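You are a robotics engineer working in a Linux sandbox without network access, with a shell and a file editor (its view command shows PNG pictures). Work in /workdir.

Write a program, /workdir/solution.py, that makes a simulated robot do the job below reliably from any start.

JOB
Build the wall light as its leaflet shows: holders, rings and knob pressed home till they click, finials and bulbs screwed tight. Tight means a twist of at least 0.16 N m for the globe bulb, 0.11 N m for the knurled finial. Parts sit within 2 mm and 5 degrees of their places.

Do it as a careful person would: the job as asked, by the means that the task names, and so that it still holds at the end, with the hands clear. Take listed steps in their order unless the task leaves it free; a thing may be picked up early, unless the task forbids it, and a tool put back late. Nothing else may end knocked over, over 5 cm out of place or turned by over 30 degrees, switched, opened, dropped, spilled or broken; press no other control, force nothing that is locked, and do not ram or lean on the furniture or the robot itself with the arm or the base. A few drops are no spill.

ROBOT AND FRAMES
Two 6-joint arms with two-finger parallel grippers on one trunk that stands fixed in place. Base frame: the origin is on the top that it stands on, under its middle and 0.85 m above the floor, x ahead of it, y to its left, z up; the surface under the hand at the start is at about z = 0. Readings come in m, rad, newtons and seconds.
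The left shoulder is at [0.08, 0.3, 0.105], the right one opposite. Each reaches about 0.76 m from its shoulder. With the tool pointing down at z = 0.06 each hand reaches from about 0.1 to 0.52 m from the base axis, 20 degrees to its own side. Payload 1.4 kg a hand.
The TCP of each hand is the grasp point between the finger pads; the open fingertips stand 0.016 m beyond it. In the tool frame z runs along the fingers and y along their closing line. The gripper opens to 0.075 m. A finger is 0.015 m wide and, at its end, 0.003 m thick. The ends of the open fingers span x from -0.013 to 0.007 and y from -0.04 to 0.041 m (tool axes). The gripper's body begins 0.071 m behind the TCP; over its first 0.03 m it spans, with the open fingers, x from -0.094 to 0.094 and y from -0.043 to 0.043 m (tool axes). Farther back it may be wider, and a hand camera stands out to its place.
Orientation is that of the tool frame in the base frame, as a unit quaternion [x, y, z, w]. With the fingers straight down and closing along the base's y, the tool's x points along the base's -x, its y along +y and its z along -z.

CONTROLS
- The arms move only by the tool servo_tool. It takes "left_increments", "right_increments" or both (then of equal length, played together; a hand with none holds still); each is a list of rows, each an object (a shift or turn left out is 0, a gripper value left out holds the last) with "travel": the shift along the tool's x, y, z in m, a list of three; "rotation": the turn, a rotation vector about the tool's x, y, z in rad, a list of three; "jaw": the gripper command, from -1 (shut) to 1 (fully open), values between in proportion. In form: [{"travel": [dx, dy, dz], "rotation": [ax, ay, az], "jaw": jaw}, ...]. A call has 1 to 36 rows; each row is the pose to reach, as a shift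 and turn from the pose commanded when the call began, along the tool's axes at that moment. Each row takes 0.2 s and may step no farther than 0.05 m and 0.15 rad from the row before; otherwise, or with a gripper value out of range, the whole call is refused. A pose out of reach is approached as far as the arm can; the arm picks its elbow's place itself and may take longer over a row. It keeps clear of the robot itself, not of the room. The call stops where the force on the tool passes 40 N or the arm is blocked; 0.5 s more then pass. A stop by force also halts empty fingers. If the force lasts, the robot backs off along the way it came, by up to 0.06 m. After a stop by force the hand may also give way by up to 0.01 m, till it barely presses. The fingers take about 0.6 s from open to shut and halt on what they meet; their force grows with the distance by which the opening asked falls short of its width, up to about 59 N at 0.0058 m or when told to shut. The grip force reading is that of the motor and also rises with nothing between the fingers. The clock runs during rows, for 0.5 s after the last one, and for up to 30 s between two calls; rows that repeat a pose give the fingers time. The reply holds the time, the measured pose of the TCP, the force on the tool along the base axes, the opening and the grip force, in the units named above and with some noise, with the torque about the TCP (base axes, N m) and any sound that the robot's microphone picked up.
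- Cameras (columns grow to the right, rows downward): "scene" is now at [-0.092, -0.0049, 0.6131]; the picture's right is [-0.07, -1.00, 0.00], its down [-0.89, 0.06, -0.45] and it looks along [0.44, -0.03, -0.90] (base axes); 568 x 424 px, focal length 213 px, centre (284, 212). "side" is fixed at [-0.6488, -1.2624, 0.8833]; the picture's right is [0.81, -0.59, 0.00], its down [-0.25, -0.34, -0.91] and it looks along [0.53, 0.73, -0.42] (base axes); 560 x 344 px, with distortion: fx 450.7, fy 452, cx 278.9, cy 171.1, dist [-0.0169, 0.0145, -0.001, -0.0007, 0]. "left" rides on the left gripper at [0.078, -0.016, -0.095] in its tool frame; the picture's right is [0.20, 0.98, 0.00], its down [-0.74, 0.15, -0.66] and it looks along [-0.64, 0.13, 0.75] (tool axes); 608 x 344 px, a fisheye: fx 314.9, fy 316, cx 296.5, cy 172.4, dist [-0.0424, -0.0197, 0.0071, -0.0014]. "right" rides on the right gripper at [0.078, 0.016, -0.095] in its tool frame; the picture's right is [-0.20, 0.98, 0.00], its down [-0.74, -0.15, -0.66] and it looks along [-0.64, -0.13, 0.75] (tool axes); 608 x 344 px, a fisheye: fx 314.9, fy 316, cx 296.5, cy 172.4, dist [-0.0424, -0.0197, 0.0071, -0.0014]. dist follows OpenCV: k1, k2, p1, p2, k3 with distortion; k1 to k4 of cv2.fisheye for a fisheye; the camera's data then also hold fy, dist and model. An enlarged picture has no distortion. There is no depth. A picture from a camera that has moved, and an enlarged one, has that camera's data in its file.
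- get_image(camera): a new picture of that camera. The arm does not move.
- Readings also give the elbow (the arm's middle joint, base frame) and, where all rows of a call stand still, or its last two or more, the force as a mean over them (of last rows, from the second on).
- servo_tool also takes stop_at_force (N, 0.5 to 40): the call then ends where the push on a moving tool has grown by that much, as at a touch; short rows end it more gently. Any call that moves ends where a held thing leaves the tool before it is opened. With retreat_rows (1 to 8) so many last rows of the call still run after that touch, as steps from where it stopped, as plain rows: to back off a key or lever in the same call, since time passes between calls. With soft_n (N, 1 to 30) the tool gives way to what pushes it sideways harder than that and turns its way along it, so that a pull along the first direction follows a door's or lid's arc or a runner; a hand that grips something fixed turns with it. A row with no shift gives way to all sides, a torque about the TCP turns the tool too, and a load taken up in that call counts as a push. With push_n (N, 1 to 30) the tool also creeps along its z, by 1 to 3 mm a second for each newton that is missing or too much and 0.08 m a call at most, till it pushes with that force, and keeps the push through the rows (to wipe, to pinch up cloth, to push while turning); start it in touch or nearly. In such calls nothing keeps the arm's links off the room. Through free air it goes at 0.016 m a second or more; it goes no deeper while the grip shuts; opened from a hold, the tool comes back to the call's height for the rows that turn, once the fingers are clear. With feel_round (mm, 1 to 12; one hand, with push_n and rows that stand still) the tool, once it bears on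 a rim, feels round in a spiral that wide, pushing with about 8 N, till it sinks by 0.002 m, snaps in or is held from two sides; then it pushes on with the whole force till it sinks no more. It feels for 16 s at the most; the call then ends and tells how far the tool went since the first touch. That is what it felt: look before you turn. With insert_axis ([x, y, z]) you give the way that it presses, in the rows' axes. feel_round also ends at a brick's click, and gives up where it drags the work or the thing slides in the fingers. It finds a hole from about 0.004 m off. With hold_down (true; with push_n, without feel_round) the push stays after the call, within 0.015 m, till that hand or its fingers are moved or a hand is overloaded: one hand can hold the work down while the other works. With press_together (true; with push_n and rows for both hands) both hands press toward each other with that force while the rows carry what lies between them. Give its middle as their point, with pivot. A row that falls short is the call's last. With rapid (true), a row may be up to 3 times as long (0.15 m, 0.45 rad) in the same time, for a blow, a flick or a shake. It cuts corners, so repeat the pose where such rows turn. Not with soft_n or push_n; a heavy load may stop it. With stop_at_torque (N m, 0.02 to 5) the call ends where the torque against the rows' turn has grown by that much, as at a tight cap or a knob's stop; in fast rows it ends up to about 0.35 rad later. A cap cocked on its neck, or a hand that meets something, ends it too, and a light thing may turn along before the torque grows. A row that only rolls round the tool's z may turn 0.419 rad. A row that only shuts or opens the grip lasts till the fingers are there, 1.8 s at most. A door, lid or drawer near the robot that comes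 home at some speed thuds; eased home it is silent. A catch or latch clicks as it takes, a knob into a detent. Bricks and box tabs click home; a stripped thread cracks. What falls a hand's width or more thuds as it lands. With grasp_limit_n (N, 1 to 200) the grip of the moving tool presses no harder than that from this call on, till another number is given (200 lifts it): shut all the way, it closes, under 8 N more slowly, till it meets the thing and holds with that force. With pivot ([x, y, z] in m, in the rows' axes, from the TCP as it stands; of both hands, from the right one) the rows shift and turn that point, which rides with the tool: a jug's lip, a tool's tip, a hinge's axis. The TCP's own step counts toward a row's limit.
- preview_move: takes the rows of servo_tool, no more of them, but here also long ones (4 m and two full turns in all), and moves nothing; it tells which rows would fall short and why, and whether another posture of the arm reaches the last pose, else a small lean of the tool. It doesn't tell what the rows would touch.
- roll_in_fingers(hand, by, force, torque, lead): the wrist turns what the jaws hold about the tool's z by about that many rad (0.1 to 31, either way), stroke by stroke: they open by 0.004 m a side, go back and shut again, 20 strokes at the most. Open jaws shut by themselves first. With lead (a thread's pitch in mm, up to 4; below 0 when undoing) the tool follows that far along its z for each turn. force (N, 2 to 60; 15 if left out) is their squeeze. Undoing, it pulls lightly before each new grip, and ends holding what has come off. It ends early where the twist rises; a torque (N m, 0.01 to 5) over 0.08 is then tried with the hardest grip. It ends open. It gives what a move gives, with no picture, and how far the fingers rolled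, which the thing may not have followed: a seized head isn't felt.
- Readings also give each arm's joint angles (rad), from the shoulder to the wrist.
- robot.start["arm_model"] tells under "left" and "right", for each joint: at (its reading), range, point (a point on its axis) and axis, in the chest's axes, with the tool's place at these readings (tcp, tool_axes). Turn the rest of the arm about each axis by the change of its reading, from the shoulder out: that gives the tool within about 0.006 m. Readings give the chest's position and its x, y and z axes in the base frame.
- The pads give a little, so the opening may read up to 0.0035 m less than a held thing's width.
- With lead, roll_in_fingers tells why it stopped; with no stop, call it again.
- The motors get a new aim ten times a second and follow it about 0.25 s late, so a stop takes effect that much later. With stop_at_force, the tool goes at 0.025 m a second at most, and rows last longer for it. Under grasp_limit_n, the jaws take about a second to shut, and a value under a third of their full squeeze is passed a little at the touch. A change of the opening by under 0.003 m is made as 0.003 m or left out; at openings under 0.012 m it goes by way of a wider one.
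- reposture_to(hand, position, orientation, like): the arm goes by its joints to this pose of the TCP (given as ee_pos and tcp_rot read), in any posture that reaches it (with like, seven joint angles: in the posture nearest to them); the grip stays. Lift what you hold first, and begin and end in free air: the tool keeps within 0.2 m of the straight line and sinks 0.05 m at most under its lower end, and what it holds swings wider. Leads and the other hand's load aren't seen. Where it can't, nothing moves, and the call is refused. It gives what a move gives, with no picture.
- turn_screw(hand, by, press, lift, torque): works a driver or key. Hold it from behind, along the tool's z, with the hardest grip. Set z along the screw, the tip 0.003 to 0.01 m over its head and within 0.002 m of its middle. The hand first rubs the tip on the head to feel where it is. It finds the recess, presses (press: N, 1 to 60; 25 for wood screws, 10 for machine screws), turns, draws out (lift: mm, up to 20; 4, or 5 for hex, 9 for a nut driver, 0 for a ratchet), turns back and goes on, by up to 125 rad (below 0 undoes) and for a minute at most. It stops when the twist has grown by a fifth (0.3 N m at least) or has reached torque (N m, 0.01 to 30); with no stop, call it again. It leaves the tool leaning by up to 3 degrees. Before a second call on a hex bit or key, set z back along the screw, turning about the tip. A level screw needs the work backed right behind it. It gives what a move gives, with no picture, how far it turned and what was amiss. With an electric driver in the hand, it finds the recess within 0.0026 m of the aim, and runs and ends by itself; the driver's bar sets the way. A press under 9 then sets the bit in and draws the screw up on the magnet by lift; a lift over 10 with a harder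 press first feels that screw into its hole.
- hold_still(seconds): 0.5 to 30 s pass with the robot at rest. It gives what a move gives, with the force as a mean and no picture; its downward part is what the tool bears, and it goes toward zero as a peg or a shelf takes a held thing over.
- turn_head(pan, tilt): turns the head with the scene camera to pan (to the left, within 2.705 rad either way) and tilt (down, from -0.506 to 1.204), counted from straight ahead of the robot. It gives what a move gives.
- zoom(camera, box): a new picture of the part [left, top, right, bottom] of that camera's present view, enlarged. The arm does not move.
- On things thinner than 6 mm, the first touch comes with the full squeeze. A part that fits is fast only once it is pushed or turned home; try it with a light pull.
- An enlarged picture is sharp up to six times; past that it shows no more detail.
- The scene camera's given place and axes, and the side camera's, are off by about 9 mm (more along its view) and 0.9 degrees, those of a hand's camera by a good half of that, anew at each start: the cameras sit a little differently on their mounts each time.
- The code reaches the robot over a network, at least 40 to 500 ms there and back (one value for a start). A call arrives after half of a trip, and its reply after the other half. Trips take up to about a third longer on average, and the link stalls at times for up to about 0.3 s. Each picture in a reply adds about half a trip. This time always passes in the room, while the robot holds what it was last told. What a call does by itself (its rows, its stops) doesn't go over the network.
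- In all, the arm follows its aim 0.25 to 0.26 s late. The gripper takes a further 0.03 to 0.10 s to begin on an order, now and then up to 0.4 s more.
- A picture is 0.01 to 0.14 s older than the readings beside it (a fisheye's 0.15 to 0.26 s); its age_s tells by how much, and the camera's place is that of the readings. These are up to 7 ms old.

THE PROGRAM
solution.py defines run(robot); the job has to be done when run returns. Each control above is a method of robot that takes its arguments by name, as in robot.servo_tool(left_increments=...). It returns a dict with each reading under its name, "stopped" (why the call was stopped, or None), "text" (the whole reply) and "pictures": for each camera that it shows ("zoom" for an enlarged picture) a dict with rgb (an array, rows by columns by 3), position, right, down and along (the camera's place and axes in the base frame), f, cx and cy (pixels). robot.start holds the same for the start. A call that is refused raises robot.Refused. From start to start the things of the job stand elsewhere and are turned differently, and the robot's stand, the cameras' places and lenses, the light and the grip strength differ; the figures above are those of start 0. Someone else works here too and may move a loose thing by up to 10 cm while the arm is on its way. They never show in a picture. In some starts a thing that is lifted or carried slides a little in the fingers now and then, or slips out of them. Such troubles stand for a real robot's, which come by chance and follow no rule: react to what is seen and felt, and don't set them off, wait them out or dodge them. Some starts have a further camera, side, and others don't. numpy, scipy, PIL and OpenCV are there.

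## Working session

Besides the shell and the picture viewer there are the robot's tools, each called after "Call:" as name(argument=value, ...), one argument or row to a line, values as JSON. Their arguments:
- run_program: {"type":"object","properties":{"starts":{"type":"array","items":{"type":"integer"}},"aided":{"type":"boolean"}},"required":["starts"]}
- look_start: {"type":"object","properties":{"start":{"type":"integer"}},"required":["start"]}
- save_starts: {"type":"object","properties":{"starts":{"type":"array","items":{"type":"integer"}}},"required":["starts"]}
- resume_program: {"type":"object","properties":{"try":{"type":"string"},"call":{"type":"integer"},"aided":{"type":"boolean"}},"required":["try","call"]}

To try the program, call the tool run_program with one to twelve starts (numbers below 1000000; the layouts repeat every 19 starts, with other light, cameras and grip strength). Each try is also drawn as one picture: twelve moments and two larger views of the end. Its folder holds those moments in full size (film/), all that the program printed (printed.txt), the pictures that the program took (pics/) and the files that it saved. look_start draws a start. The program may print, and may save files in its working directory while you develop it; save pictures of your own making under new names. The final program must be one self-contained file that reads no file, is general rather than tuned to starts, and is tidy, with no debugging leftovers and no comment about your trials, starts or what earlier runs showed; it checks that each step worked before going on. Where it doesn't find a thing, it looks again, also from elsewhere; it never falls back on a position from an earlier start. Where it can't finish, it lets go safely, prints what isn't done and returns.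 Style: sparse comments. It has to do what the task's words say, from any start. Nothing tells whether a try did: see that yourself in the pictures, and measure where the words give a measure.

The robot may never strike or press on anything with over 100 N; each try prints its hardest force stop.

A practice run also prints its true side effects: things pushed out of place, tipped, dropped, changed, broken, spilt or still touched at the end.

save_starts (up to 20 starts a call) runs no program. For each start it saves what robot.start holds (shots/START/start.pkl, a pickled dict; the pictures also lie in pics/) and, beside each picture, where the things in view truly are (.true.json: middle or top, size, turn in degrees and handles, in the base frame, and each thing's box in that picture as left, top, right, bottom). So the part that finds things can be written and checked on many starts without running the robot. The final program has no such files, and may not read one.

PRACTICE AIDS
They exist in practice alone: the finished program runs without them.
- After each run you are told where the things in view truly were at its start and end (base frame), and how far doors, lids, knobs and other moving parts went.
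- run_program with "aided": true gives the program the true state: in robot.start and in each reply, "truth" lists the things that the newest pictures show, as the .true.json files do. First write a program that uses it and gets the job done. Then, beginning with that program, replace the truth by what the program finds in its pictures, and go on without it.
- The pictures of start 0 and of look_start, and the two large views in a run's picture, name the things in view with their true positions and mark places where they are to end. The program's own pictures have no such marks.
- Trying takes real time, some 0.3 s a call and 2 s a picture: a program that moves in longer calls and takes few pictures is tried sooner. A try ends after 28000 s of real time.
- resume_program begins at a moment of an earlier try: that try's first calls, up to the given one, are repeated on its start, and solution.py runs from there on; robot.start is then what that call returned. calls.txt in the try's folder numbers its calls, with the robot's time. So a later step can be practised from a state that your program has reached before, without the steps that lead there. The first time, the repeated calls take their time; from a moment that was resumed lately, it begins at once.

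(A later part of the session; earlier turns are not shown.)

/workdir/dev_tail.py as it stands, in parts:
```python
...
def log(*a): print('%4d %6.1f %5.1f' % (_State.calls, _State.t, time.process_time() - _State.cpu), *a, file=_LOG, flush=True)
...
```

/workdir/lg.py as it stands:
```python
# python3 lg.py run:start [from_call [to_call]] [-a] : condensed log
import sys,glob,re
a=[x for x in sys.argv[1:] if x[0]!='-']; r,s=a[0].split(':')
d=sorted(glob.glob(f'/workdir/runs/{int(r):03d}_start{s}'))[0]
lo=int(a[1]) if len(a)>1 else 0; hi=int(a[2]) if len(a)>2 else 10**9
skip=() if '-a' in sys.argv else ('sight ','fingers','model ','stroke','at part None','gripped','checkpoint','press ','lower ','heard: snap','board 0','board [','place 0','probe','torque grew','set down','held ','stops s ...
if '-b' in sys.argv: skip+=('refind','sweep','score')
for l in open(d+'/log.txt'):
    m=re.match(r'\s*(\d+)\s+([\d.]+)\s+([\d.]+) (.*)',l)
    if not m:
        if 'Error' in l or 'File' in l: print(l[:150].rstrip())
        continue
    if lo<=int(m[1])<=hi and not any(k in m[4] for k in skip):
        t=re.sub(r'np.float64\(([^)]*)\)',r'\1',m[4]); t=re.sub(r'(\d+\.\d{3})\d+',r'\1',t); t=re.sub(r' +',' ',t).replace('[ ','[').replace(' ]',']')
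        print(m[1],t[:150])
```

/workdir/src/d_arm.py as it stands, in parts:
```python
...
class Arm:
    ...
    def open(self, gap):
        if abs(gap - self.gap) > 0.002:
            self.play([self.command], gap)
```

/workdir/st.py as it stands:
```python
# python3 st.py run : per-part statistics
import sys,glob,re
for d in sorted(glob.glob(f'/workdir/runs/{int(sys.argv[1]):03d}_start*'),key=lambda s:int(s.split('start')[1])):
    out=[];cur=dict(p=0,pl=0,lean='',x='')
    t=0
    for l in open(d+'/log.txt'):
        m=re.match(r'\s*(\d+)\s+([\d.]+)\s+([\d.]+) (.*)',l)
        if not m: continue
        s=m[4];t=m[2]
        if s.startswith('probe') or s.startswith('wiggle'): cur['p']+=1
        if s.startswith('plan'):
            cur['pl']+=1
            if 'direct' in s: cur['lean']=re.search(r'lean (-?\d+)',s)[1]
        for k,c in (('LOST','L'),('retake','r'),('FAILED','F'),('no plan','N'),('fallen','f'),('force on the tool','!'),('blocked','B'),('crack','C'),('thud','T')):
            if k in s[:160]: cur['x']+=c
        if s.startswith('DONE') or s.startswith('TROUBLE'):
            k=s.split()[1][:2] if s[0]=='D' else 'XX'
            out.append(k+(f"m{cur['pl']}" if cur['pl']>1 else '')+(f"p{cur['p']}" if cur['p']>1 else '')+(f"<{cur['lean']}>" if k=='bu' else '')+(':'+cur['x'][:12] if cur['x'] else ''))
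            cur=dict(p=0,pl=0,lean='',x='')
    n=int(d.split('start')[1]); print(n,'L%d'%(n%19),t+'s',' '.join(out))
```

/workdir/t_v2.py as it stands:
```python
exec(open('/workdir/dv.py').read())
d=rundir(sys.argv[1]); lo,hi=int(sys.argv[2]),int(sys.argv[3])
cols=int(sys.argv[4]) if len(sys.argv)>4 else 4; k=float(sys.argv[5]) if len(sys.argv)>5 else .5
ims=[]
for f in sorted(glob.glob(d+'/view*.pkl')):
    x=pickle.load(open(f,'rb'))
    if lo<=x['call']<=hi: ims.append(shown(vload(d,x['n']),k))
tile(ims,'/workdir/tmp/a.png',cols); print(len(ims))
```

```bash
cd /workdir && python3 st.py 48 | cut -c1-330; python3 lg.py 48:131 190 | cut -c1-200 | tail -50
```

```text
95 L0 2703.6s ho hom4 hom3 plp4 fim2 fim2 rop4 rop4 rop6 shp4 shp3 shp3 ri ri ri bum11p2<18> bum2<30> bum2p2<42> kn
96 L1 2395.6s hom2 hom3 hom2 plp3 fi fim2:Fr rop4 rop4 rop4 shp3 shp3 shp3 ri ri ri bum2<30> bum2p2<42> bum2<30> knm2
98 L3 2231.2s hom2 hom3 hom4 plp3 fim3 fim3 rop4 rop4 rop4 shp3 shp3 shp3 ri ri ri bu<12> bum2<36> bum2<30> kn
99 L4 2666.6s hom2 hom3 hom4 plp3 fim2 fim3 rop4 rop4 rop4 shp3 shp3 shp3 ri ri ri bu<54> bum2p2<36> bum2<30> kn
101 L6 2442.0s hom4 hom3 hom3 plm2p3 fi fim6:L rop4 rop4 rop4 shp3 shp3 shp3 ri ri ri bum2<30> bum2<30> bum2<36> knp2
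102 L7 2517.1s hom2 hom3 hom3 plp3 fim3 fim3:! rop9 rop4 rop4 shp3 shp3 shp3 rip3 ri ri bu<12> bum2<36> bum3p2<36> kn
113 L18 2192.3s hom4 hom3 hom3 plp3 fip3 fim3 rop5 rop4 rop4 shp3 shp3 shp3 ri ri ri bu<12> bu<12> bum2<30> kn
116 L2 3007.1s hom2 hom6:L hom4:L plp3 fi fim3 rop4 rop4 rop4 shp3 shp4 shp3 rip2 ri rip11:Fr bu<30> bum2<36> bup2<-18>:Fr knp2
119 L5 2265.5s hom5 hom5:Lf hom3 plp3 fi fim2 rop4 rop4 rop4 shp3 shp3 shm2p5 ri ri rim2 bu<12> bu<24> bu<30> kn
129 L15 2176.4s ho hom3 hom3 plp3 fi fim2 rop4 rop4 rop4 shp3 shp4 shp3 ri ri ri bu<12> bu<18> bu<30> kn
130 L16 1120.1s hom2 hom3 hom2 plp3 fi fi rop4 rom6p4:Lf XX
131 L17 675.0s hom3 hom4 XXm15:NNNNNN
226  * preview_move None ["left hand would fall short: row 5, 6, 7 (row 5: the arm would meet the robot's body; short by 0.005 m and 0.017 rad; no clear p
226 plan holder left cost 8.06 [137.15 278.9 15.16] lean 84 2.90 0.031 0.23 0.041 [320. 367.82 17.5] -0.002
227  * preview_move None ["left hand would fall short: row 26 (row 26: the arm would meet the robot's body; short by 0.021 m and 5.027 rad; another postur
227 plan holder left cost 8.90 [137.15 278.9 15.16] lean 96 3.24 0.030 0.46 0.041 [220. 27.82 12.5] -0.002
228  * preview_move None ["left hand would fall short: row 26 (row 26: the arm would meet the robot's body; short by 0.019 m and 4.974 rad; another postur
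228 plan holder left cost 5.95 [137.15 278.9 15.16] lean 54 3.31 0.031 0.63 0.041 [220. 27.82 25.5] -0.005
229  * preview_move None ["left hand would fall short: row 28, 29, 30 (row 28: the arm would meet the robot's body; short by 0.013 m and 0.052 rad; anothe
229 plan holder left cost 8.76 [137.15 278.9 15.16] lean -108 3.89 0.035 0.08 0.041 [220. 27.82 12.5] -0.005
230  * preview_move None ["left hand would fall short: row 7, 8, 9 (row 7: the arm would meet the robot's body; short by 0.009 m and 0.035 rad; no clear p
230 plan holder left cost 9.09 [137.15 278.9 15.16] lean 72 3.94 0.030 0.25 0.041 [320. 367.82 17.5] -0.005
231  * preview_move None ["left hand would fall short: row 26, 27, 28 (row 26: the arm would meet the robot's body; short by 0.011 m and 0.052 rad; no cle
231 plan holder left cost 10.04 [137.15 278.9 15.16] lean 108 3.58 0.031 1.07 0.035 [320. 367.82 17.5] -0.005
232  * preview_move None ["left hand would fall short: row 25, 26 (row 25: the arm would meet the robot's body; short by 0.006 m and 0.035 rad; another po
232 no plan holder [array([137.15, 278.9 , 15.16])]
232 no plan holder [array([137.15, 278.9 , 15.16])]
243 no plan holder [array([138.7 , 280.2 , 12.76])]
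243 no plan holder [array([138.7 , 280.2 , 12.76])]
274 plan holder left cost 7.87 [136.58 280.57 15.48] lean -84 4.01 0.031 0.01 0.041 [220. 27.82 12.5] -0.005
276  * preview_move None ["left hand would fall short: row 17 (row 17: the arm would meet the robot's body; short by 0.004 m and 0.052 rad; another postur
276 plan holder left cost 8.15 [136.58 280.57 15.48] lean -72 4.25 0.031 0.08 0.041 [220. 27.82 12.5] -0.005
277  * preview_move None ["left hand would fall short: row 17 (row 17: the arm would meet the robot's body; short by 0.003 m and 0.052 rad; another postur
277 plan holder left cost 8.85 [136.58 280.57 15.48] lean 96 4.10 0.030 0.46 0.041 [220. 27.82 12.5] -0.005
278  * preview_move None ["left hand would fall short: row 8, 9, 10 (row 8: the arm would meet the robot's body; short by 0.008 m and 0.052 rad; no clear 
278 plan holder left cost 10.19 [136.58 280.57 15.48] lean 108 4.63 0.030 1.07 0.035 [320. 367.82 17.5] -0.005
279  * preview_move None ["left hand would fall short: row 8, 9, 10 (row 8: the arm would meet the robot's body; short by 0.008 m and 0.052 rad; no clear 
279 no plan holder [array([136.58, 280.57, 15.48])]
279 no plan holder [array([136.58, 280.57, 15.48])]
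314 TROUBLE no holder is to be found
314  bulb [395.7 -127.2 56.6] axis [0.01 -0. 1.] score 0.88 sharp 1551 
314  bulb [396.2 -295. 55.4] axis [0.01 -0.01 1.] score 0.92 sharp 1414 
314  bulb [428.2 -232.8 30.1] axis [-0.62 -0.68 0.39] score 0.99 sharp 1405 
314  finial [238. 504.1 14.3] axis [-0.98 0.17 0.1] score 0.75 sharp 1998 
314  finial [242.2 359.3 13.6] axis [-0.91 -0.41 0.09] score 0.87 sharp 1837 
314  holder [320.3 89.3 47.7] axis [0. 0. 1.] score 0.81 sharp 5673 fitted
314  holder [280.8 158.9 47.7] axis [0. 0. 1.] score 0.82 sharp 5708 fitted
314  holder [136.6 280.6 15.5] axis [-0.32 -0.95 -0.02] score 1.00 sharp 2000 
314  holder [230. 581.3 13.] axis [-1. 0. 0.01] score 0.36 sharp 1620 
314  knob [143.9 473. 9.3] axis [0. 0. 1.] score 0.84 sharp 1852 
314  plate [408.1 386.4 14.2] axis [0. 0. 1.] score 1.00 sharp 1833 
314  ring [302.4 -193.6 12.2] axis [0. -0. 1.] score 0.76 sharp 1571 
314  ring [313.2 -312.6 12.1] axis [0. -0. 1.] score 0.76 sharp 1478 
314  ring [327.6 -136.6 12.2] axis [0. -0. 1.] score 0.80 sharp 1572 
314  rosette [241.5 426.2 10.7] axis [0. -0. 1.] score 0.97 sharp 1646 
314  rosette [325.1 284.6 10.1] axis [0. 0. 1.] score 0.96 sharp 1558 
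314  rosette [331.4 438.8 10.6] axis [-0. 0. 1.] score 0.98 sharp 1914 
314  shade [240.2 -127.9 10.9] axis [0. -0. 1.] score 0.93 sharp 1731 
314  shade [239.8 -215.9 11.3] axis [-0. -0. 1.] score 0.79 sharp 1622 
314  shade [239.2 -303.5 12.1] axis [0. 0. 1.] score 0.81 sharp 1554 
315 left: ['1 x holder', '1 x plate', '2 x finial', '3 x rosette', '3 x shade', '3 x ring', '3 x bulb', '1 x knob']
316 end
```

```bash
cd /workdir && python3 lg.py 48:130 340 | cut -c1-220 | tail -70
```

```text
373 release 0.027 0.027 [0. 0. 0.]
375 DONE finial (0.04, 0.013) True
375 plan rosette left direct cost 0.22 [319.47 575.72 9.95] lean 0 0.00 0.060 0.07 0.060 [375.43 374.96 50.] 0.001
377 refind rosette [0.98] [-0.5 1.07 0.43] [0. 0. 1.] True
390 hover [-0.47 0.01 32.2 1.32 3.31 0.]
392 wiggle [30.2 24.2] [0.25 -0.46 24.52] [1. -0.1 0.2]
393 wiggle [24.2 15.13] [0.56 -0.02 16.25] [2. 0.1 0.4]
394 wiggle [15.13 6.07] [0.29 -0.52 6.69] [-1.2 0.7 0.]
395 wiggle [6.07 -3.] [0.38 -0.53 1.01] [0.6 0.5 4.2]
397 release 0.055 0.055 [0. 0. 0.]
399 DONE rosette (-0.08, 0.013) True
399 plan rosette left direct cost 0.30 [319.54 477.52 11.36] lean 0 0.05 0.060 0.25 0.060 [374.77 294.25 50.] 0.001
401 refind rosette [0.93] [-1.25 1.95 -0.28] [-0. 0. 1.] True
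408 LOST rosette 0.0 [374.85 298.43 106.31]
410 fallen 0.68 [376. 414. 57.] [-0.4 -0.3 -0.87]; 0.44 [341. 285. 45.] [-0.97 0.02 0.24];
410 plan rosette left cost 7.04 [376.37 414.37 57.43] lean -126 1.38 0.060 0.72 0.060 [260. 562.61 27.19] 0.001
412 refind rosette [0.82, 0.75] [4.09 -3.19 16.97] [-0.28 -0.27 -0.92] True
412 plan rosette left cost 5.47 [380.46 411.18 74.4] lean -108 0.61 0.060 0.24 0.060 [280. 502.61 27.19] 0.001
414 refind rosette [0.67] [7.49 -2.79 11.14] [-0.15 -0.19 -0.97] True
414 plan rosette left cost 5.77 [387.95 408.39 85.54] lean -108 0.75 0.060 0.24 0.060 [280. 502.61 27.19] 0.001
416 refind rosette [0.23] [-0.78 -5.14 5.07] [-0.1 -0.13 -0.99] True
418 refind rosette [0.95, 0.56] [-8.6 2.65 -10.92] [-0.19 -0.25 -0.95] True
418 plan rosette left cost 5.58 [379.35 411.04 74.62] lean -108 0.72 0.060 0.24 0.060 [280. 502.61 27.19] 0.001
420 refind rosette [0.07] [1. -9.79 4.31] [-0.21 -0.21 -0.95] True
422 refind rosette [0.95, 0.98] [0.63 0.48 3.45] [0.2 0.25 0.95] True
422 plan rosette left direct cost 1.03 [379.97 411.52 78.07] lean 18 0.12 0.060 0.29 0.060 [374.77 294.25 50.] 0.001
424 refind rosette [0.99] [1.12 0.47 -0.87] [0.2 0.25 0.95] True
436 hover [-0.31 1.14 32.28 4.96 0.54 0.]
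438 wiggle [30.2 24.2] [-0.46 0.06 24.39] [1.5 -0.7 0.3]
439 wiggle [24.2 15.13] [0.14 -0.01 15.52] [-2.7 -0.6 -0.9]
440 wiggle [15.13 6.07] [0.67 0.24 7.64] [-0.8 -0.9 -0.9]
441 wiggle [6.07 -3.] [0.52 0.24 -0.04] [0.7 0.2 2.6]
443 release 0.055 0.056 [-0. -0.03 -0.]
445 DONE rosette (0.0, 0.013) True
445 plan rosette left direct cost 0.40 [335.55 680.92 9.31] lean 0 0.19 0.060 0.06 0.060 [377.25 214.63 50.] 0.001
447 refind rosette [None] None None None
449 refind rosette [None] None None None
496 TROUBLE no rosette is to be found
496  bulb [407.1 68.4 54.9] axis [0. 0. 1.] score 0.81 sharp 1584 
496  bulb [435.2 -34.7 29.8] axis [-0.66 0.66 0.36] score 0.90 sharp 1409 
496  bulb [404.8 -99.9 56.3] axis [0. 0. 1.] score 0.92 sharp 1466 
496  finial [375.4 334.6 69.] axis [0. 0. 1.] score 0.87 sharp 7240 fitted
496  finial [376.6 254.6 69.] axis [0. 0. 1.] score 0.87 sharp 7148 fitted
496  holder [374.8 374.6 47.7] axis [0. 0. 1.] score 0.98 sharp 5673 fitted
496  holder [377.3 214.6 47.7] axis [0. 0. 1.] score 0.98 sharp 5638 fitted
496  holder [376. 294.6 47.7] axis [0. 0. 1.] score 0.98 sharp 5653 fitted
496  knob [249.2 671.2 12.8] axis [0. 0. 1.] score 0.93 sharp 1848 
496  plate [376. 294.6 36.] axis [0. 0. 1.] score 0.93 sharp 2201 fitted
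496  ring [340.2 -63.4 14.] axis [0. 0. 1.] score 0.77 sharp 1550 
496  ring [327.3 93. 13.7] axis [-0. 0. 1.] score 0.95 sharp 1573 
496  ring [345.8 3.6 13.8] axis [-0. 0. 1.] score 0.99 sharp 1554 
496  rosette [374.8 374.6 50.] axis [0. 0. 1.] score 0.98 sharp 6732 fitted
496  rosette [376. 294.6 50.] axis [0. 0. 1.] score 0.99 sharp 6674 fitted
496  shade [249. 69.5 11.7] axis [-0. -0. 1.] score 0.96 sharp 1781 
496  shade [248.3 -18.8 11.7] axis [-0. 0. 1.] score 0.81 sharp 1663 
496  shade [248.1 -107.3 11.1] axis [-0. 0. 1.] score 0.90 sharp 1635 
498 left: ['1 x rosette', '3 x shade', '3 x ring', '3 x bulb', '1 x knob']
499 end
```

View /workdir/runs/048_start130/film.png

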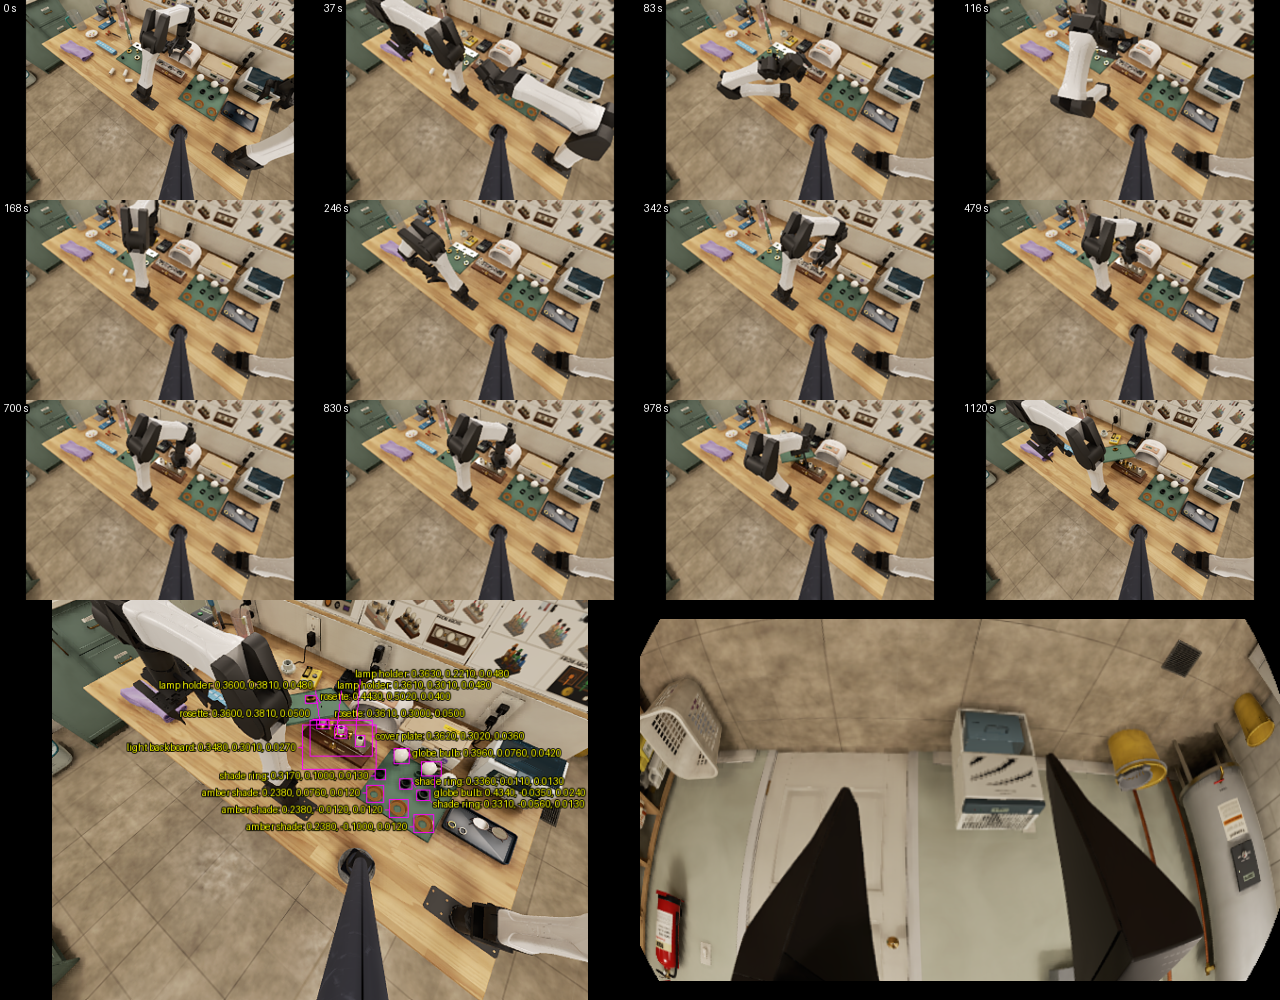

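```bash
cd /workdir && awk '$1>=399 && $1<=452' runs/048_start130/log.txt | cut -c1-200 | grep -v wiggle; python3 t_v2.py 48:130 400 452 6 0.36; sed -n 400,412p runs/048_start130/calls.txt | cut -c1-200
```

```text
 399  910.1  63.5 board 0.68 437 [ 0.69 -0.13  0.62 -2.44  1.45 -2.45]
 399  910.1  63.6 place 0.81 113 (array([-0.24, -0.63, -0.28,  3.73, -2.82, -0.  ]), array([-0.27, -0.68]))
 399  910.1  63.6 DONE rosette (-0.08, 0.013) True
 399  910.1  63.6 == checkpoint rosette0 call 399
 399  910.1  64.3 plan rosette left direct cost 0.30 [319.54 477.52  11.36] lean 0 0.05 0.060 0.25 0.060 [374.77 294.25  50.  ] 0.001
 401  915.3  64.5 refind rosette [np.float64(0.93)] [-1.25  1.95 -0.28] [-0.  0.  1.] True
 405  920.1  64.6 at part None [ 0.09 -0.1   0.15] [ 0.  -1.3  1.5]
 406  925.9  64.6 gripped 0.0444 27.9 [-0.74 -0.93 -1.28]
 408  932.1  64.7 LOST rosette 0.0 [374.85 298.43 106.31]
 410  934.3  65.7 fallen 0.68 [376. 414.  57.] [-0.4  -0.3  -0.87]; 0.44 [341. 285.  45.] [-0.97  0.02  0.24];
 410  934.3  71.4 plan rosette left  cost 7.04 [376.37 414.37  57.43] lean -126 1.38 0.060 0.72 0.060 [260.   562.61  27.19] 0.001
 412  943.0  72.4 refind rosette [np.float64(0.82), np.float64(0.75)] [ 4.09 -3.19 16.97] [-0.28 -0.27 -0.92] True
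 412  943.0  78.1 plan rosette left  cost 5.47 [380.46 411.18  74.4 ] lean -108 0.61 0.060 0.24 0.060 [280.   502.61  27.19] 0.001
 414  955.4  78.5 refind rosette [np.float64(0.67)] [ 7.49 -2.79 11.14] [-0.15 -0.19 -0.97] True
 414  955.4  83.6 plan rosette left  cost 5.77 [387.95 408.39  85.54] lean -108 0.75 0.060 0.24 0.060 [280.   502.61  27.19] 0.001
 416  962.8  84.0 refind rosette [np.float64(0.23)] [-0.78 -5.14  5.07] [-0.1  -0.13 -0.99] True
 418  967.5  84.9 refind rosette [np.float64(0.95), np.float64(0.56)] [ -8.6    2.65 -10.92] [-0.19 -0.25 -0.95] True
 418  967.5  90.4 plan rosette left  cost 5.58 [379.35 411.04  74.62] lean -108 0.72 0.060 0.24 0.060 [280.   502.61  27.19] 0.001
 420  977.6  90.8 refind rosette [np.float64(0.07)] [ 1.   -9.79  4.31] [-0.21 -0.21 -0.95] True
 422  981.9  91.7 refind rosette [np.float64(0.95), np.float64(0.98)] [0.63 0.48 3.45] [0.2  0.25 0.95] True
 422  981.9  92.4 plan rosette left direct cost 1.03 [379.97 411.52  78.07] lean 18 0.12 0.060 0.29 0.060 [374.77 294.25  50.  ] 0.001
 424  987.1  92.8 refind rosette [np.float64(0.99)] [ 1.12  0.47 -0.87] [0.2  0.25 0.95] True
 427  991.1  92.8 at part None [ 0.5   0.36 -1.07] [3.9 1.6 1.8]
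 428  992.8  92.8 gripped 0.0423 26.1 [ 0.4  -0.01 -1.48]
 431  999.2  93.4 held rosette 0.99 [-0.32  0.11 -0.66 -0.68 -1.56  0.22] 0.99 [-0.31  0.11 -0.67 -0.43 -1.64  0.14]
 432  999.2  93.7 board 0.45 399 [ 0.66  1.48  0.91  7.45 -4.97  1.81]
 436 1003.9  93.7 hover [-0.31  1.14 32.28  4.96  0.54  0.  ]
 443 1033.8  93.8 release 0.055999999999999994 0.0566 [-0.   -0.03 -0.  ]
 445 1035.8  94.1 board 0.59 661 [-0.59  0.48  0.9   6.93 -2.34  2.76]
 445 1035.8  94.2 place 0.66 87 (array([ 0.58, -0.1 ,  0.03, -1.98,  6.48,  0.  ]), array([ 0.65, -0.08]))
 445 1035.8  94.2 DONE rosette (0.0, 0.013) True
 445 1035.8  94.2 == checkpoint rosette1 call 445
 445 1035.8  94.7 plan rosette left direct cost 0.40 [335.55 680.92   9.31] lean 0 0.19 0.060 0.06 0.060 [377.25 214.63  50.  ] 0.001
 447 1040.3  94.9 refind rosette [None] None None None
 449 1041.9  95.2 refind rosette [None] None None None
15
400 915.3 s servo_tool
401 915.3 s zoom
402 917.1 s servo_tool
403 917.8 s servo_tool
404 919.4 s servo_tool
405 920.1 s servo_tool
406 925.9 s servo_tool
407 927.8 s servo_tool
408 932.1 s servo_tool
409 934.3 s servo_tool
410 934.3 s zoom
411 943.0 s servo_tool
412 943.1 s zoom
```

View /workdir/tmp/a.png

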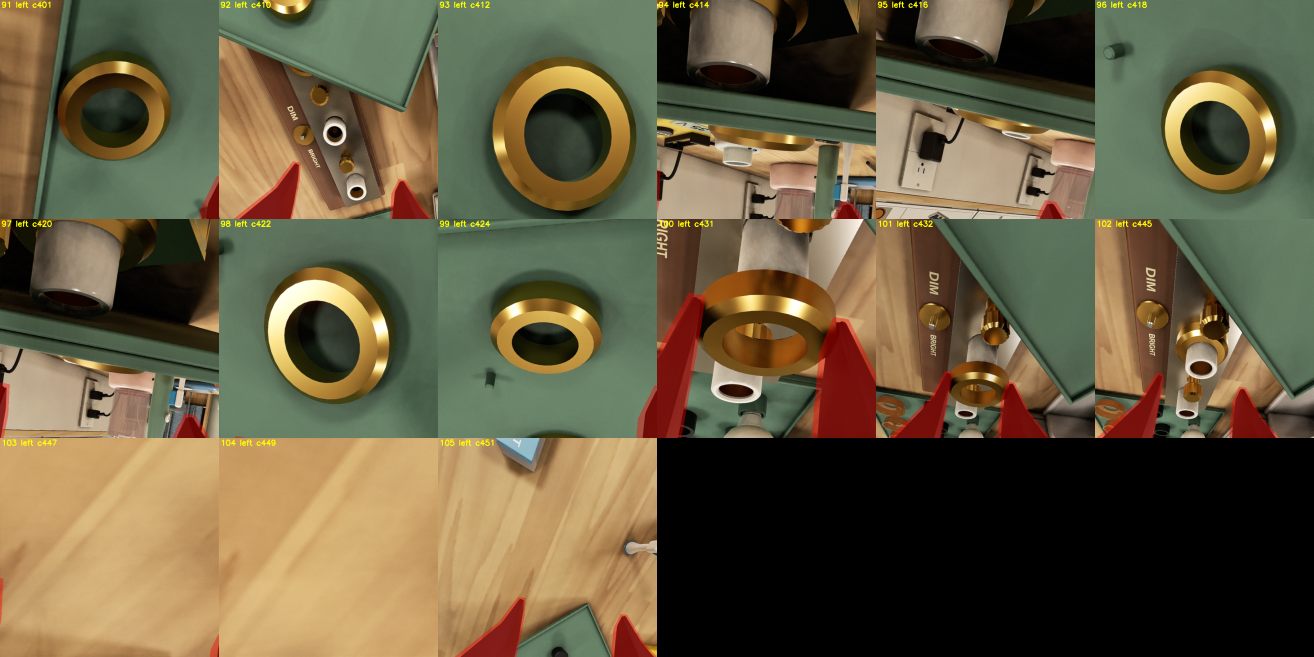

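```bash
cd /workdir; cat > t_gw.py <<'E'
import glob,re,collections,numpy as np
D=collections.defaultdict(list)
for f in sorted(glob.glob('runs/04[2-8]_*/log.txt')):
    kind=None; t0=0
    for l in open(f):
        w=l.split()
        if len(w)<5: continue
        if w[3] in('plan','retake'): kind=w[4]
        if w[3]=='gripped': D[kind].append((float(w[4])*1e3,float(w[5]),f[5:-8],w[0],float(w[1])-t0))
        try: t0=float(w[1])
        except: pass
for k,v in D.items():
    a=np.array([x[0] for x in v]); print(k,len(a),np.percentile(a,[0,1,5,25,50,75,95,99,100]).round(1)); print('    top',[(x[0].__round__(1),x[2],x[3],round(x[4],1)) for x in sorted(v)[-5:]])
E
python3 t_gw.py; grep preview runs/048_start131/log.txt | cut -c1-330 | sed 's/left hand would fall short//; s/the arm would meet the robot.s body/BODY/' | head -20; cat t_ck.py; grep -n "Kind(" -A2 src/c_parts.py | head -60; grep "model" runs/048_start131/log.txt runs/047_start112/log.txt | cut -c1-300
```

```text
holder 456 [22.8 23.2 23.7 23.9 24.  24.1 24.3 50.5 50.7]
    top [(50.5, '045_start111', '244', 1.6), (50.5, '043_start43', '192', 1.8), (50.7, '048_start129', '181', 2.6), (50.7, '045_start110', '212', 1.7), (50.7, '042_start81', '197', 2.0)]
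plate 58 [55.6 55.7 55.7 55.8 55.8 55.9 55.9 55.9 55.9]
    top [(55.9, '044_start106', '207', 3.5), (55.9, '042_start76', '265', 1.9), (55.9, '048_start113', '266', 1.9), (55.9, '048_start119', '268', 1.7), (55.9, '048_start98', '257', 1.9)]
finial 228 [16.5 16.5 16.5 16.7 16.8 16.8 17.  31.6 31.6]
    top [(31.6, '044_start109', '394', 2.1), (31.6, '043_start40', '465', 3.7), (31.6, '042_start78', '444', 1.6), (31.6, '044_start94', '442', 1.6), (31.6, '048_start101', '493', 1.8)]
rosette 168 [41.5 41.6 41.6 41.8 42.  42.9 43.  43.  44.4]
    top [(43.0, '048_start113', '625', 3.5), (43.0, '043_start82', '653', 2.6), (43.0, '042_start73', '434', 2.0), (43.1, '044_start97', '510', 1.7), (44.4, '048_start130', '406', 5.8)]
shade 161 [55.3 55.3 55.4 55.7 56.8 57.  57.  57.1 57.3]
    top [(57.1, '048_start116', '800', 2.5), (57.1, '044_start47', '594', 2.5), (57.1, '044_start46', '772', 2.7), (57.2, '048_start99', '813', 3.5), (57.3, '042_start80', '604', 4.5)]
ring 162 [31.9 32.  32.1 32.3 32.8 33.  33.1 33.1 33.2]
    top [(33.1, '048_start95', '748', 1.7), (33.1, '048_start98', '753', 1.9), (33.1, '045_start105', '698', 2.7), (33.1, '045_start105', '751', 3.5), (33.2, '045_start110', '633', 1.4)]
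bulb 225 [46.1 46.2 46.3 46.5 46.6 46.8 47.  47.1 47.2]
    top [(47.1, '044_start97', '745', 2.3), (47.1, '048_start99', '988', 4.6), (47.1, '044_start41', '789', 3.8), (47.2, '043_start40', '989', 2.3), (47.2, '043_start40', '968', 2.7)]
knob 56 [19.4 19.8 20.5 20.7 20.7 20.9 21.1 21.1 21.1]
    top [(21.1, '042_start81', '1135', 2.2), (21.1, '045_start108', '934', 1.4), (21.1, '048_start98', '1013', 3.5), (21.1, '044_start42', '1000', 4.2), (21.1, '045_start110', '865', 1.3)]
left 19 [16.6 17.3 20.1 32.  32.3 46.6 46.9 46.9 46.9]
    top [(46.6, '042_start78', '1055', 2.4), (46.8, '044_start106', '862', 2.4), (46.8, '044_start97', '929', 2.4), (46.9, '048_start116', '1185', 2.7), (46.9, '043_start87', '1036', 2.3)]
 225  416.7  78.9    * preview_move None [": row 27 (row 27: BODY; short by 0.021 m and 5.027 rad; another posture of the arm reaches the last pose)"]
 226  416.7  84.0    * preview_move None [": row 5, 6, 7 (row 5: BODY; short by 0.005 m and 0.017 rad; no clear posture reaches the last pose from here; it does with the tool turned by [0.087, 0.244, 0.017] rad about the base axes)"]
 227  416.7  89.3    * preview_move None [": row 26 (row 26: BODY; short by 0.021 m and 5.027 rad; another posture of the arm reaches the last pose)"]
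 228  416.7  94.1    * preview_move None [": row 26 (row 26: BODY; short by 0.019 m and 4.974 rad; another posture of the arm reaches the last pose)"]
 229  416.7 100.0    * preview_move None [": row 28, 29, 30 (row 28: BODY; short by 0.013 m and 0.052 rad; another posture of the arm reaches the last pose)"]
 230  416.7 105.9    * preview_move None [": row 7, 8, 9 (row 7: BODY; short by 0.009 m and 0.035 rad; no clear posture reaches the last pose from here; it does with the tool turned by [-0.087, 0.209, 0.122] rad about the base axes)"]
 231  416.7 111.9    * preview_move None [": row 26, 27, 28 (row 26: BODY; short by 0.011 m and 0.052 rad; no clear posture reaches the last pose from here; it does with the tool turned by [-0.244, 0.07, 0.052] rad about the base axes)"]
 232  416.7 117.2    * preview_move None [": row 25, 26 (row 25: BODY; short by 0.006 m and 0.035 rad; another posture of the arm reaches the last pose)"]
 276  573.9 137.3    * preview_move None [": row 17 (row 17: BODY; short by 0.004 m and 0.052 rad; another posture of the arm reaches the last pose)"]
 277  573.9 142.5    * preview_move None [": row 17 (row 17: BODY; short by 0.003 m and 0.052 rad; another posture of the arm reaches the last pose)"]
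 278  573.9 147.5    * preview_move None [": row 8, 9, 10 (row 8: BODY; short by 0.008 m and 0.052 rad; no clear posture reaches the last pose from here; it does with the tool turned by [0.052, 0.262, -0.017] rad about the base axes)"]
 279  573.9 153.0    * preview_move None [": row 8, 9, 10 (row 8: BODY; short by 0.008 m and 0.052 rad; no clear posture reaches the last pose from here; it does with the tool turned by [0.035, 0.244, -0.07] rad about the base axes)"]
exec(open('/workdir/dv.py').read())
_src=open('/workdir/dev_tail.py').read()
import types
class _Robot: pass
_KINDS = {k.name: k for k in (PLATE, *ROUND_KINDS)}
_CLASSES = {c.__name__: c for c in list(globals().values()) if isinstance(c, type) and c.__module__ == Arm.__module__}
exec(_src[_src.index('def _unpack'):_src.index('def checkpoint')])
def ck(run,name):
    return _unpack(pickle.load(open(rundir(run)+f'/ck_{name}.pkl','rb'))[1],None,{})
107:HOLDER = Kind('holder', 3, 'white', holder_shape(BLUE), [(12.5, 0, 51)], 38, 25, (10, 7, 4), lies=(90,))
108:FINIAL = Kind('finial', 2, 'shiny', Shape().outline(mm((0, 0), (6.9, 0), (6.9, 10), (4.9, 10), (4.9, 19.2), (8.85, 19.6),
109-                                                       (8.85, 30), (6.7, 32), (0, 32)), WARM, step=0.0008)
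110-              .circle(0.00885, 0.03, ANY, n=40, side=1).tube(0, 0.0069, 0, 0.01).tube(0, 0.0049, 0, 0.032)
--
112:ROSETTE = Kind('rosette', 3, 'shiny', Shape().outline(mm((0, 0), (21.95, 0), (21.95, 8.7), (19.1, 11.9), (0, 11.9)), WARM)
113-               .circle(0.02195, 0.0087, ANY, n=80, side=1).circle(0.0131, 0.0119, ANY, n=60, face=1)
114-               .tube(0.0131, 0.02195, 0, 0.0087), [(22, 0, 12)], 5.5, 44, (3.5, 2, 0.5), bore=13.1)
115:SHADE = Kind('shade', 3, 'amber', Shape().outline(mm((0, 0), (25, 0), (29, 13.2), (0, 13.2)), ORANGE)
116-             .circle(0.0132, 0, -ORANGE, n=60, side=-1).circle(0.0132, 0.002, -ORANGE, n=60, side=1),
117-             [(26.2, 0, 5), (27.7, 5, 10), (29, 10, 14)], 12, 58, (8, 6, 4), bore=13.2, squeeze=14)
118:RING = Kind('ring', 3, 'black', Shape().outline(mm((0, 0), (16.85, 0), (16.85, 15.8), (0, 15.8)), -GREY)
119-            .circle(0.0128, 0.0158, ANY, n=60, face=1).circle(0.01685, 0.0158, ANY, n=70, side=1)
120-            .tube(0.0128, 0.01685, 0, 0.0158), [(17, 0, 16)], 11, 33.7, (4.5, 3, 1.5), bore=12.8)
121:BULB = Kind('bulb', 3, 'white', bulb_shape(BLUE), [(8, 0, 17), (11, 17, 28), (18, 29, 66), (22.5, 41.5, 58.5), (24, 49, 51),
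122-                                                   (9, 60, 73)], 50, 48, (13, 9, 6), lies=(71, 90), squeeze=18)
123:KNOB = Kind('knob', 1, 'black', Shape().outline(mm((0, 0), (10.88, 0), (10.88, 17.4), (9.4, 18.9), (0, 18.9)), -GREY, step=0.0008)
124-            .circle(0.01088, 0.0174, ANY, n=50, side=1).circle(0.0094, 0.0189, ANY, n=50, side=1)
125-            .circle(0.0045, 0, ANY, n=30, face=-1).tube(0, 0.0108, 0, 0.0174), [(11, 0, 19)], 11, 21.8, (6, 4, 2),
--
127:PLATE = Kind('plate', 1, None, plate_shape(), [(28, 0, 16)], 10, 56, (6, 4), squeeze=35)
128-CUP = Shape().circle(0.0118, 0.0153, GREY, n=60, side=1).circle(0.0089, 0.0153, -GREY, n=50).tube(0.0089, 0.0118, 0, 0.0153)
129-SHADE.outside = Shape().outline(mm((25, 0), (29, 13.2), (0, 13.2)), ORANGE).tube(0.0132, 0.025, 0, 0.002).tube(0.025, 0.026, 0, 0.012)
runs/048_start131/log.txt:  34   74.3   9.9 model right [ -2.94  11.92   4.    81.72 -14.75 -24.09   0.     0.5    0.34   3.59  10.03   0.    19.62  -3.7   -3.03   3.43 -21.2   -2.04  -0.24  -4.31   6.53   3.12 -14.18  -2.29] [163. 131.  90.]
runs/048_start131/log.txt:  63  140.5  17.6 model left [ -2.03  -0.61 -18.22  57.95   6.55 -48.84   0.     1.27   3.22   1.57  11.92   0.    13.76  -6.87  -3.51   1.69  -9.97   1.41   9.99  -5.54  -9.87  -8.06   4.11   3.89] [195. 163. 115.]
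runs/047_start112/log.txt:  34   78.2  10.2 model right [-10.78  11.13   0.18  78.43 -14.67 -19.56   0.     0.57   1.44   3.84   7.98   0.    12.39  -5.84  -2.41   2.89 -22.31  -7.49   9.14   4.88  -9.94  -0.95   9.43   3.97] [213. 175. 119.]
runs/047_start112/log.txt:  63  145.8  17.1 model left [  8.37   0.01 -19.06  60.61   8.02 -38.92   0.     1.11   2.81   0.71  11.64   0.    16.24  -7.43  -4.23   2.98 -11.5   -5.81   5.73   0.11  -0.02  -0.59   3.8   -4.78] [204. 171. 120.]
```

```bash
cd /workdir && sed -n '/^def tool_pose/,/^$/p;/^class Chain/,$p' src/a_geom.py; sed -n '/^class Kind/,/^def /p' src/c_parts.py
```

```text
class Chain:
    """One arm: waist, three pitch joints, a sideways wrist joint and the roll."""
    UPPER, FORE, FORE_RISE, WRIST, TOOL, CRANK, OFFSET = 0.264, 0.245, 0.06, 0.074, 0.1663, 0.044, 0.02

    def __init__(self, model, chest):
        used = [0, 1, 3, 4, 5, 6]
        self.base = vec(*model['point'][0][:2], model['point'][1][2]) + chest
        self.side = -model['axis'][0][2]
        self.low, self.high = np.array(model['range'])[used].T
        self.used = used

    def frames(self, q):
        """Shoulder, elbow, the two wrist points and the tool's pose."""
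        out, lateral = heading(-self.side * q[0]), heading(math.pi / 2 - self.side * q[0])
        link = lambda a: out * math.sin(a) + EZ * math.cos(a)
        shoulder = self.base + out * self.OFFSET
        elbow = shoulder + self.UPPER * link(q[1])
        wrist = elbow + self.FORE * link(q[1] + q[2]) + self.FORE_RISE * link(q[1] + q[2] - math.pi / 2)
        pitch = q[1] + q[2] + q[3]
        centre = wrist + self.WRIST * link(pitch)
        swing, roll = self.side * (q[4] - math.pi / 2), -self.side * q[5]
        z = link(pitch) * math.cos(swing) + lateral * math.sin(swing)
        x0 = link(pitch + math.pi / 2)
        x = x0 * math.cos(roll) + cross(z, x0) * math.sin(roll)
        return shoulder, elbow, wrist, centre, pose(np.c_[x, cross(z, x), z], centre + self.TOOL * z + self.CRANK * x)

    def fk(self, q):
        return self.frames(q)[4]

    def ik(self, T):
        x, z = T[:3, 0], T[:3, 2]
        w = T[:3, 3] - self.TOOL * z - self.CRANK * x - self.base
        azimuth = math.atan2(w[1], w[0])
        out, lateral = heading(azimuth), heading(azimuth + math.pi / 2)
        swing = math.asin(max(-1, min(1, z @ lateral)))
        pitch = math.atan2(z @ out, z[2]) % (2 * math.pi)
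        r = math.hypot(w[0], w[1]) - self.OFFSET - self.WRIST * math.sin(pitch)
        h = w[2] - self.WRIST * math.cos(pitch)
        fore, reach = math.hypot(self.FORE, self.FORE_RISE), math.hypot(r, h)
        c = (reach ** 2 - self.UPPER ** 2 - fore ** 2) / (2 * self.UPPER * fore)
        if abs(c) > 1:
            return None
        bend = math.acos(c)
        q1 = math.atan2(r, h) - math.atan2(fore * math.sin(bend), self.UPPER + fore * c)
        q2 = bend + math.atan2(self.FORE_RISE, self.FORE)
        x0 = out * math.cos(pitch) - EZ * math.sin(pitch)
        roll = math.atan2(x @ cross(z, x0), x @ x0)
        return vec(-self.side * azimuth, q1, q2, pitch - q1 - q2, self.side * swing + math.pi / 2, -self.side * roll)

    def axes(self, q):
        """A point on each joint's axis, the axes, and the tool's pose."""
        shoulder, elbow, wrist, centre, T = self.frames(q)
        lateral = heading(math.pi / 2 - self.side * q[0])
        axes = [-self.side * EZ, lateral, lateral, lateral, self.side * cross(centre - wrist, lateral) / self.WRIST,
                -self.side * T[:3, 2]]
        return np.array([self.base, shoulder, elbow, wrist, centre, centre]), np.array(axes), T

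    def jacobian(self, q):
        """Shift of the TCP and turn of the tool, in the base's axes, for each joint."""
        points, axes, T = self.axes(q)
        return np.c_[np.cross(axes, T[:3, 3] - points), axes].T

    def weight(self, q):
        """Roughly the torque of gravity on each joint."""
        a, b, pitch = q[1], q[1] + q[2], q[1] + q[2] + q[3]
        swing, roll, up, out = self.side * (q[4] - math.pi / 2), -self.side * q[5], math.cos(pitch), math.sin(pitch)
        upper, fore, wrist = self.UPPER * math.sin(a), self.FORE * math.sin(b) - self.FORE_RISE * math.cos(b), self.WRIST * out
        hand = 0.8 * (self.TOOL - 0.11)
        fourth = hand * out * math.cos(swing) + 1.175 * wrist
        third = fourth + 2.05 * fore
        return 9.8 * vec(0, third + 3.15 * upper, third, fourth, self.side * hand * up * math.sin(swing), 0)

    def margin(self, q):
        return -1.0 if q is None else min((q - self.low).min(), (self.high - q).min())


def tool_pose(p, yaw, lean=0.0):
def tool_pose(p, yaw, lean=0.0):
    """Fingers down, the camera looking along yaw; lean tips the fingers that way."""
    """Fingers down, the camera looking along yaw; lean tips the fingers that way."""
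    return pose(rot(EZ * yaw) @ rot(EY * (math.pi - lean)), p)
    return pose(rot(EZ * yaw) @ rot(EY * (math.pi - lean)), p)
class Kind:
    """A round part: z runs up its axis from its foot and drums (r, low, high) bound it. It is taken at the height
    grip, where it is width wide, with the fingertips one of the depths beyond that."""

    def __init__(self, name, count, tint, shape, drums, grip, width, depths, bore=0.0, lies=(), squeeze=30):
        self.name, self.count, self.tint, self.squeeze, self.lies = name, count, tint, squeeze, lies
        self.shape = self.outside = shape
        self.drums, self.depths, (self.grip, self.width, self.bore) = mm(*drums), mm(*depths), mm(grip, width, bore)
        self.radius, self.height = self.drums[:, 0].max(), self.drums[:, 2].max()
        self.middle = self.grip if name in ('bulb', 'finial') else self.height / 2
        around = np.array([heading(a) for a in np.arange(16) * math.pi / 8])
        self.rim = np.concatenate([r * around + EZ * z for r, low, high in self.drums for z in (low, high)])
        self.flesh = ((self.radius + self.bore) / 2 * around + EZ * self.height * 0.7 if bore else
                      np.concatenate([0.4 * r * around[::4] + EZ * (low + s * (high - low))
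                                      for r, low, high in self.drums for s in (0.3, 0.7) if r > 0.5 * self.radius]))

    def resting(self, xy, floor, tilt=0.0, yaw=0.0):
        """Its pose on a floor, with its middle over xy."""
        T = along_axis(heading(yaw) * math.sin(tilt) + EZ * math.cos(tilt), (*xy, 0)) @ shift(z=-self.middle)
        return shift(z=floor - apply(T, self.rim)[:, 2].min()) @ T

    def centre(self, T):
        return apply(T, EZ * self.middle)

    def span(self, hold):
        """How wide it is between the fingers, where it is at hold in the tool's frame."""
        return self.height if abs(hold[1, 2]) > 0.9 else self.width

    def spread(self, T, side, up, turn, tilt):
        """Twists for a shift, a turn about the vertical and a tilt, all about its middle."""
        return adjoint(inv(T) @ pose(p=self.centre(T))) * vec(side, side, up, tilt, tilt, turn)


def holder_shape(cue):
```

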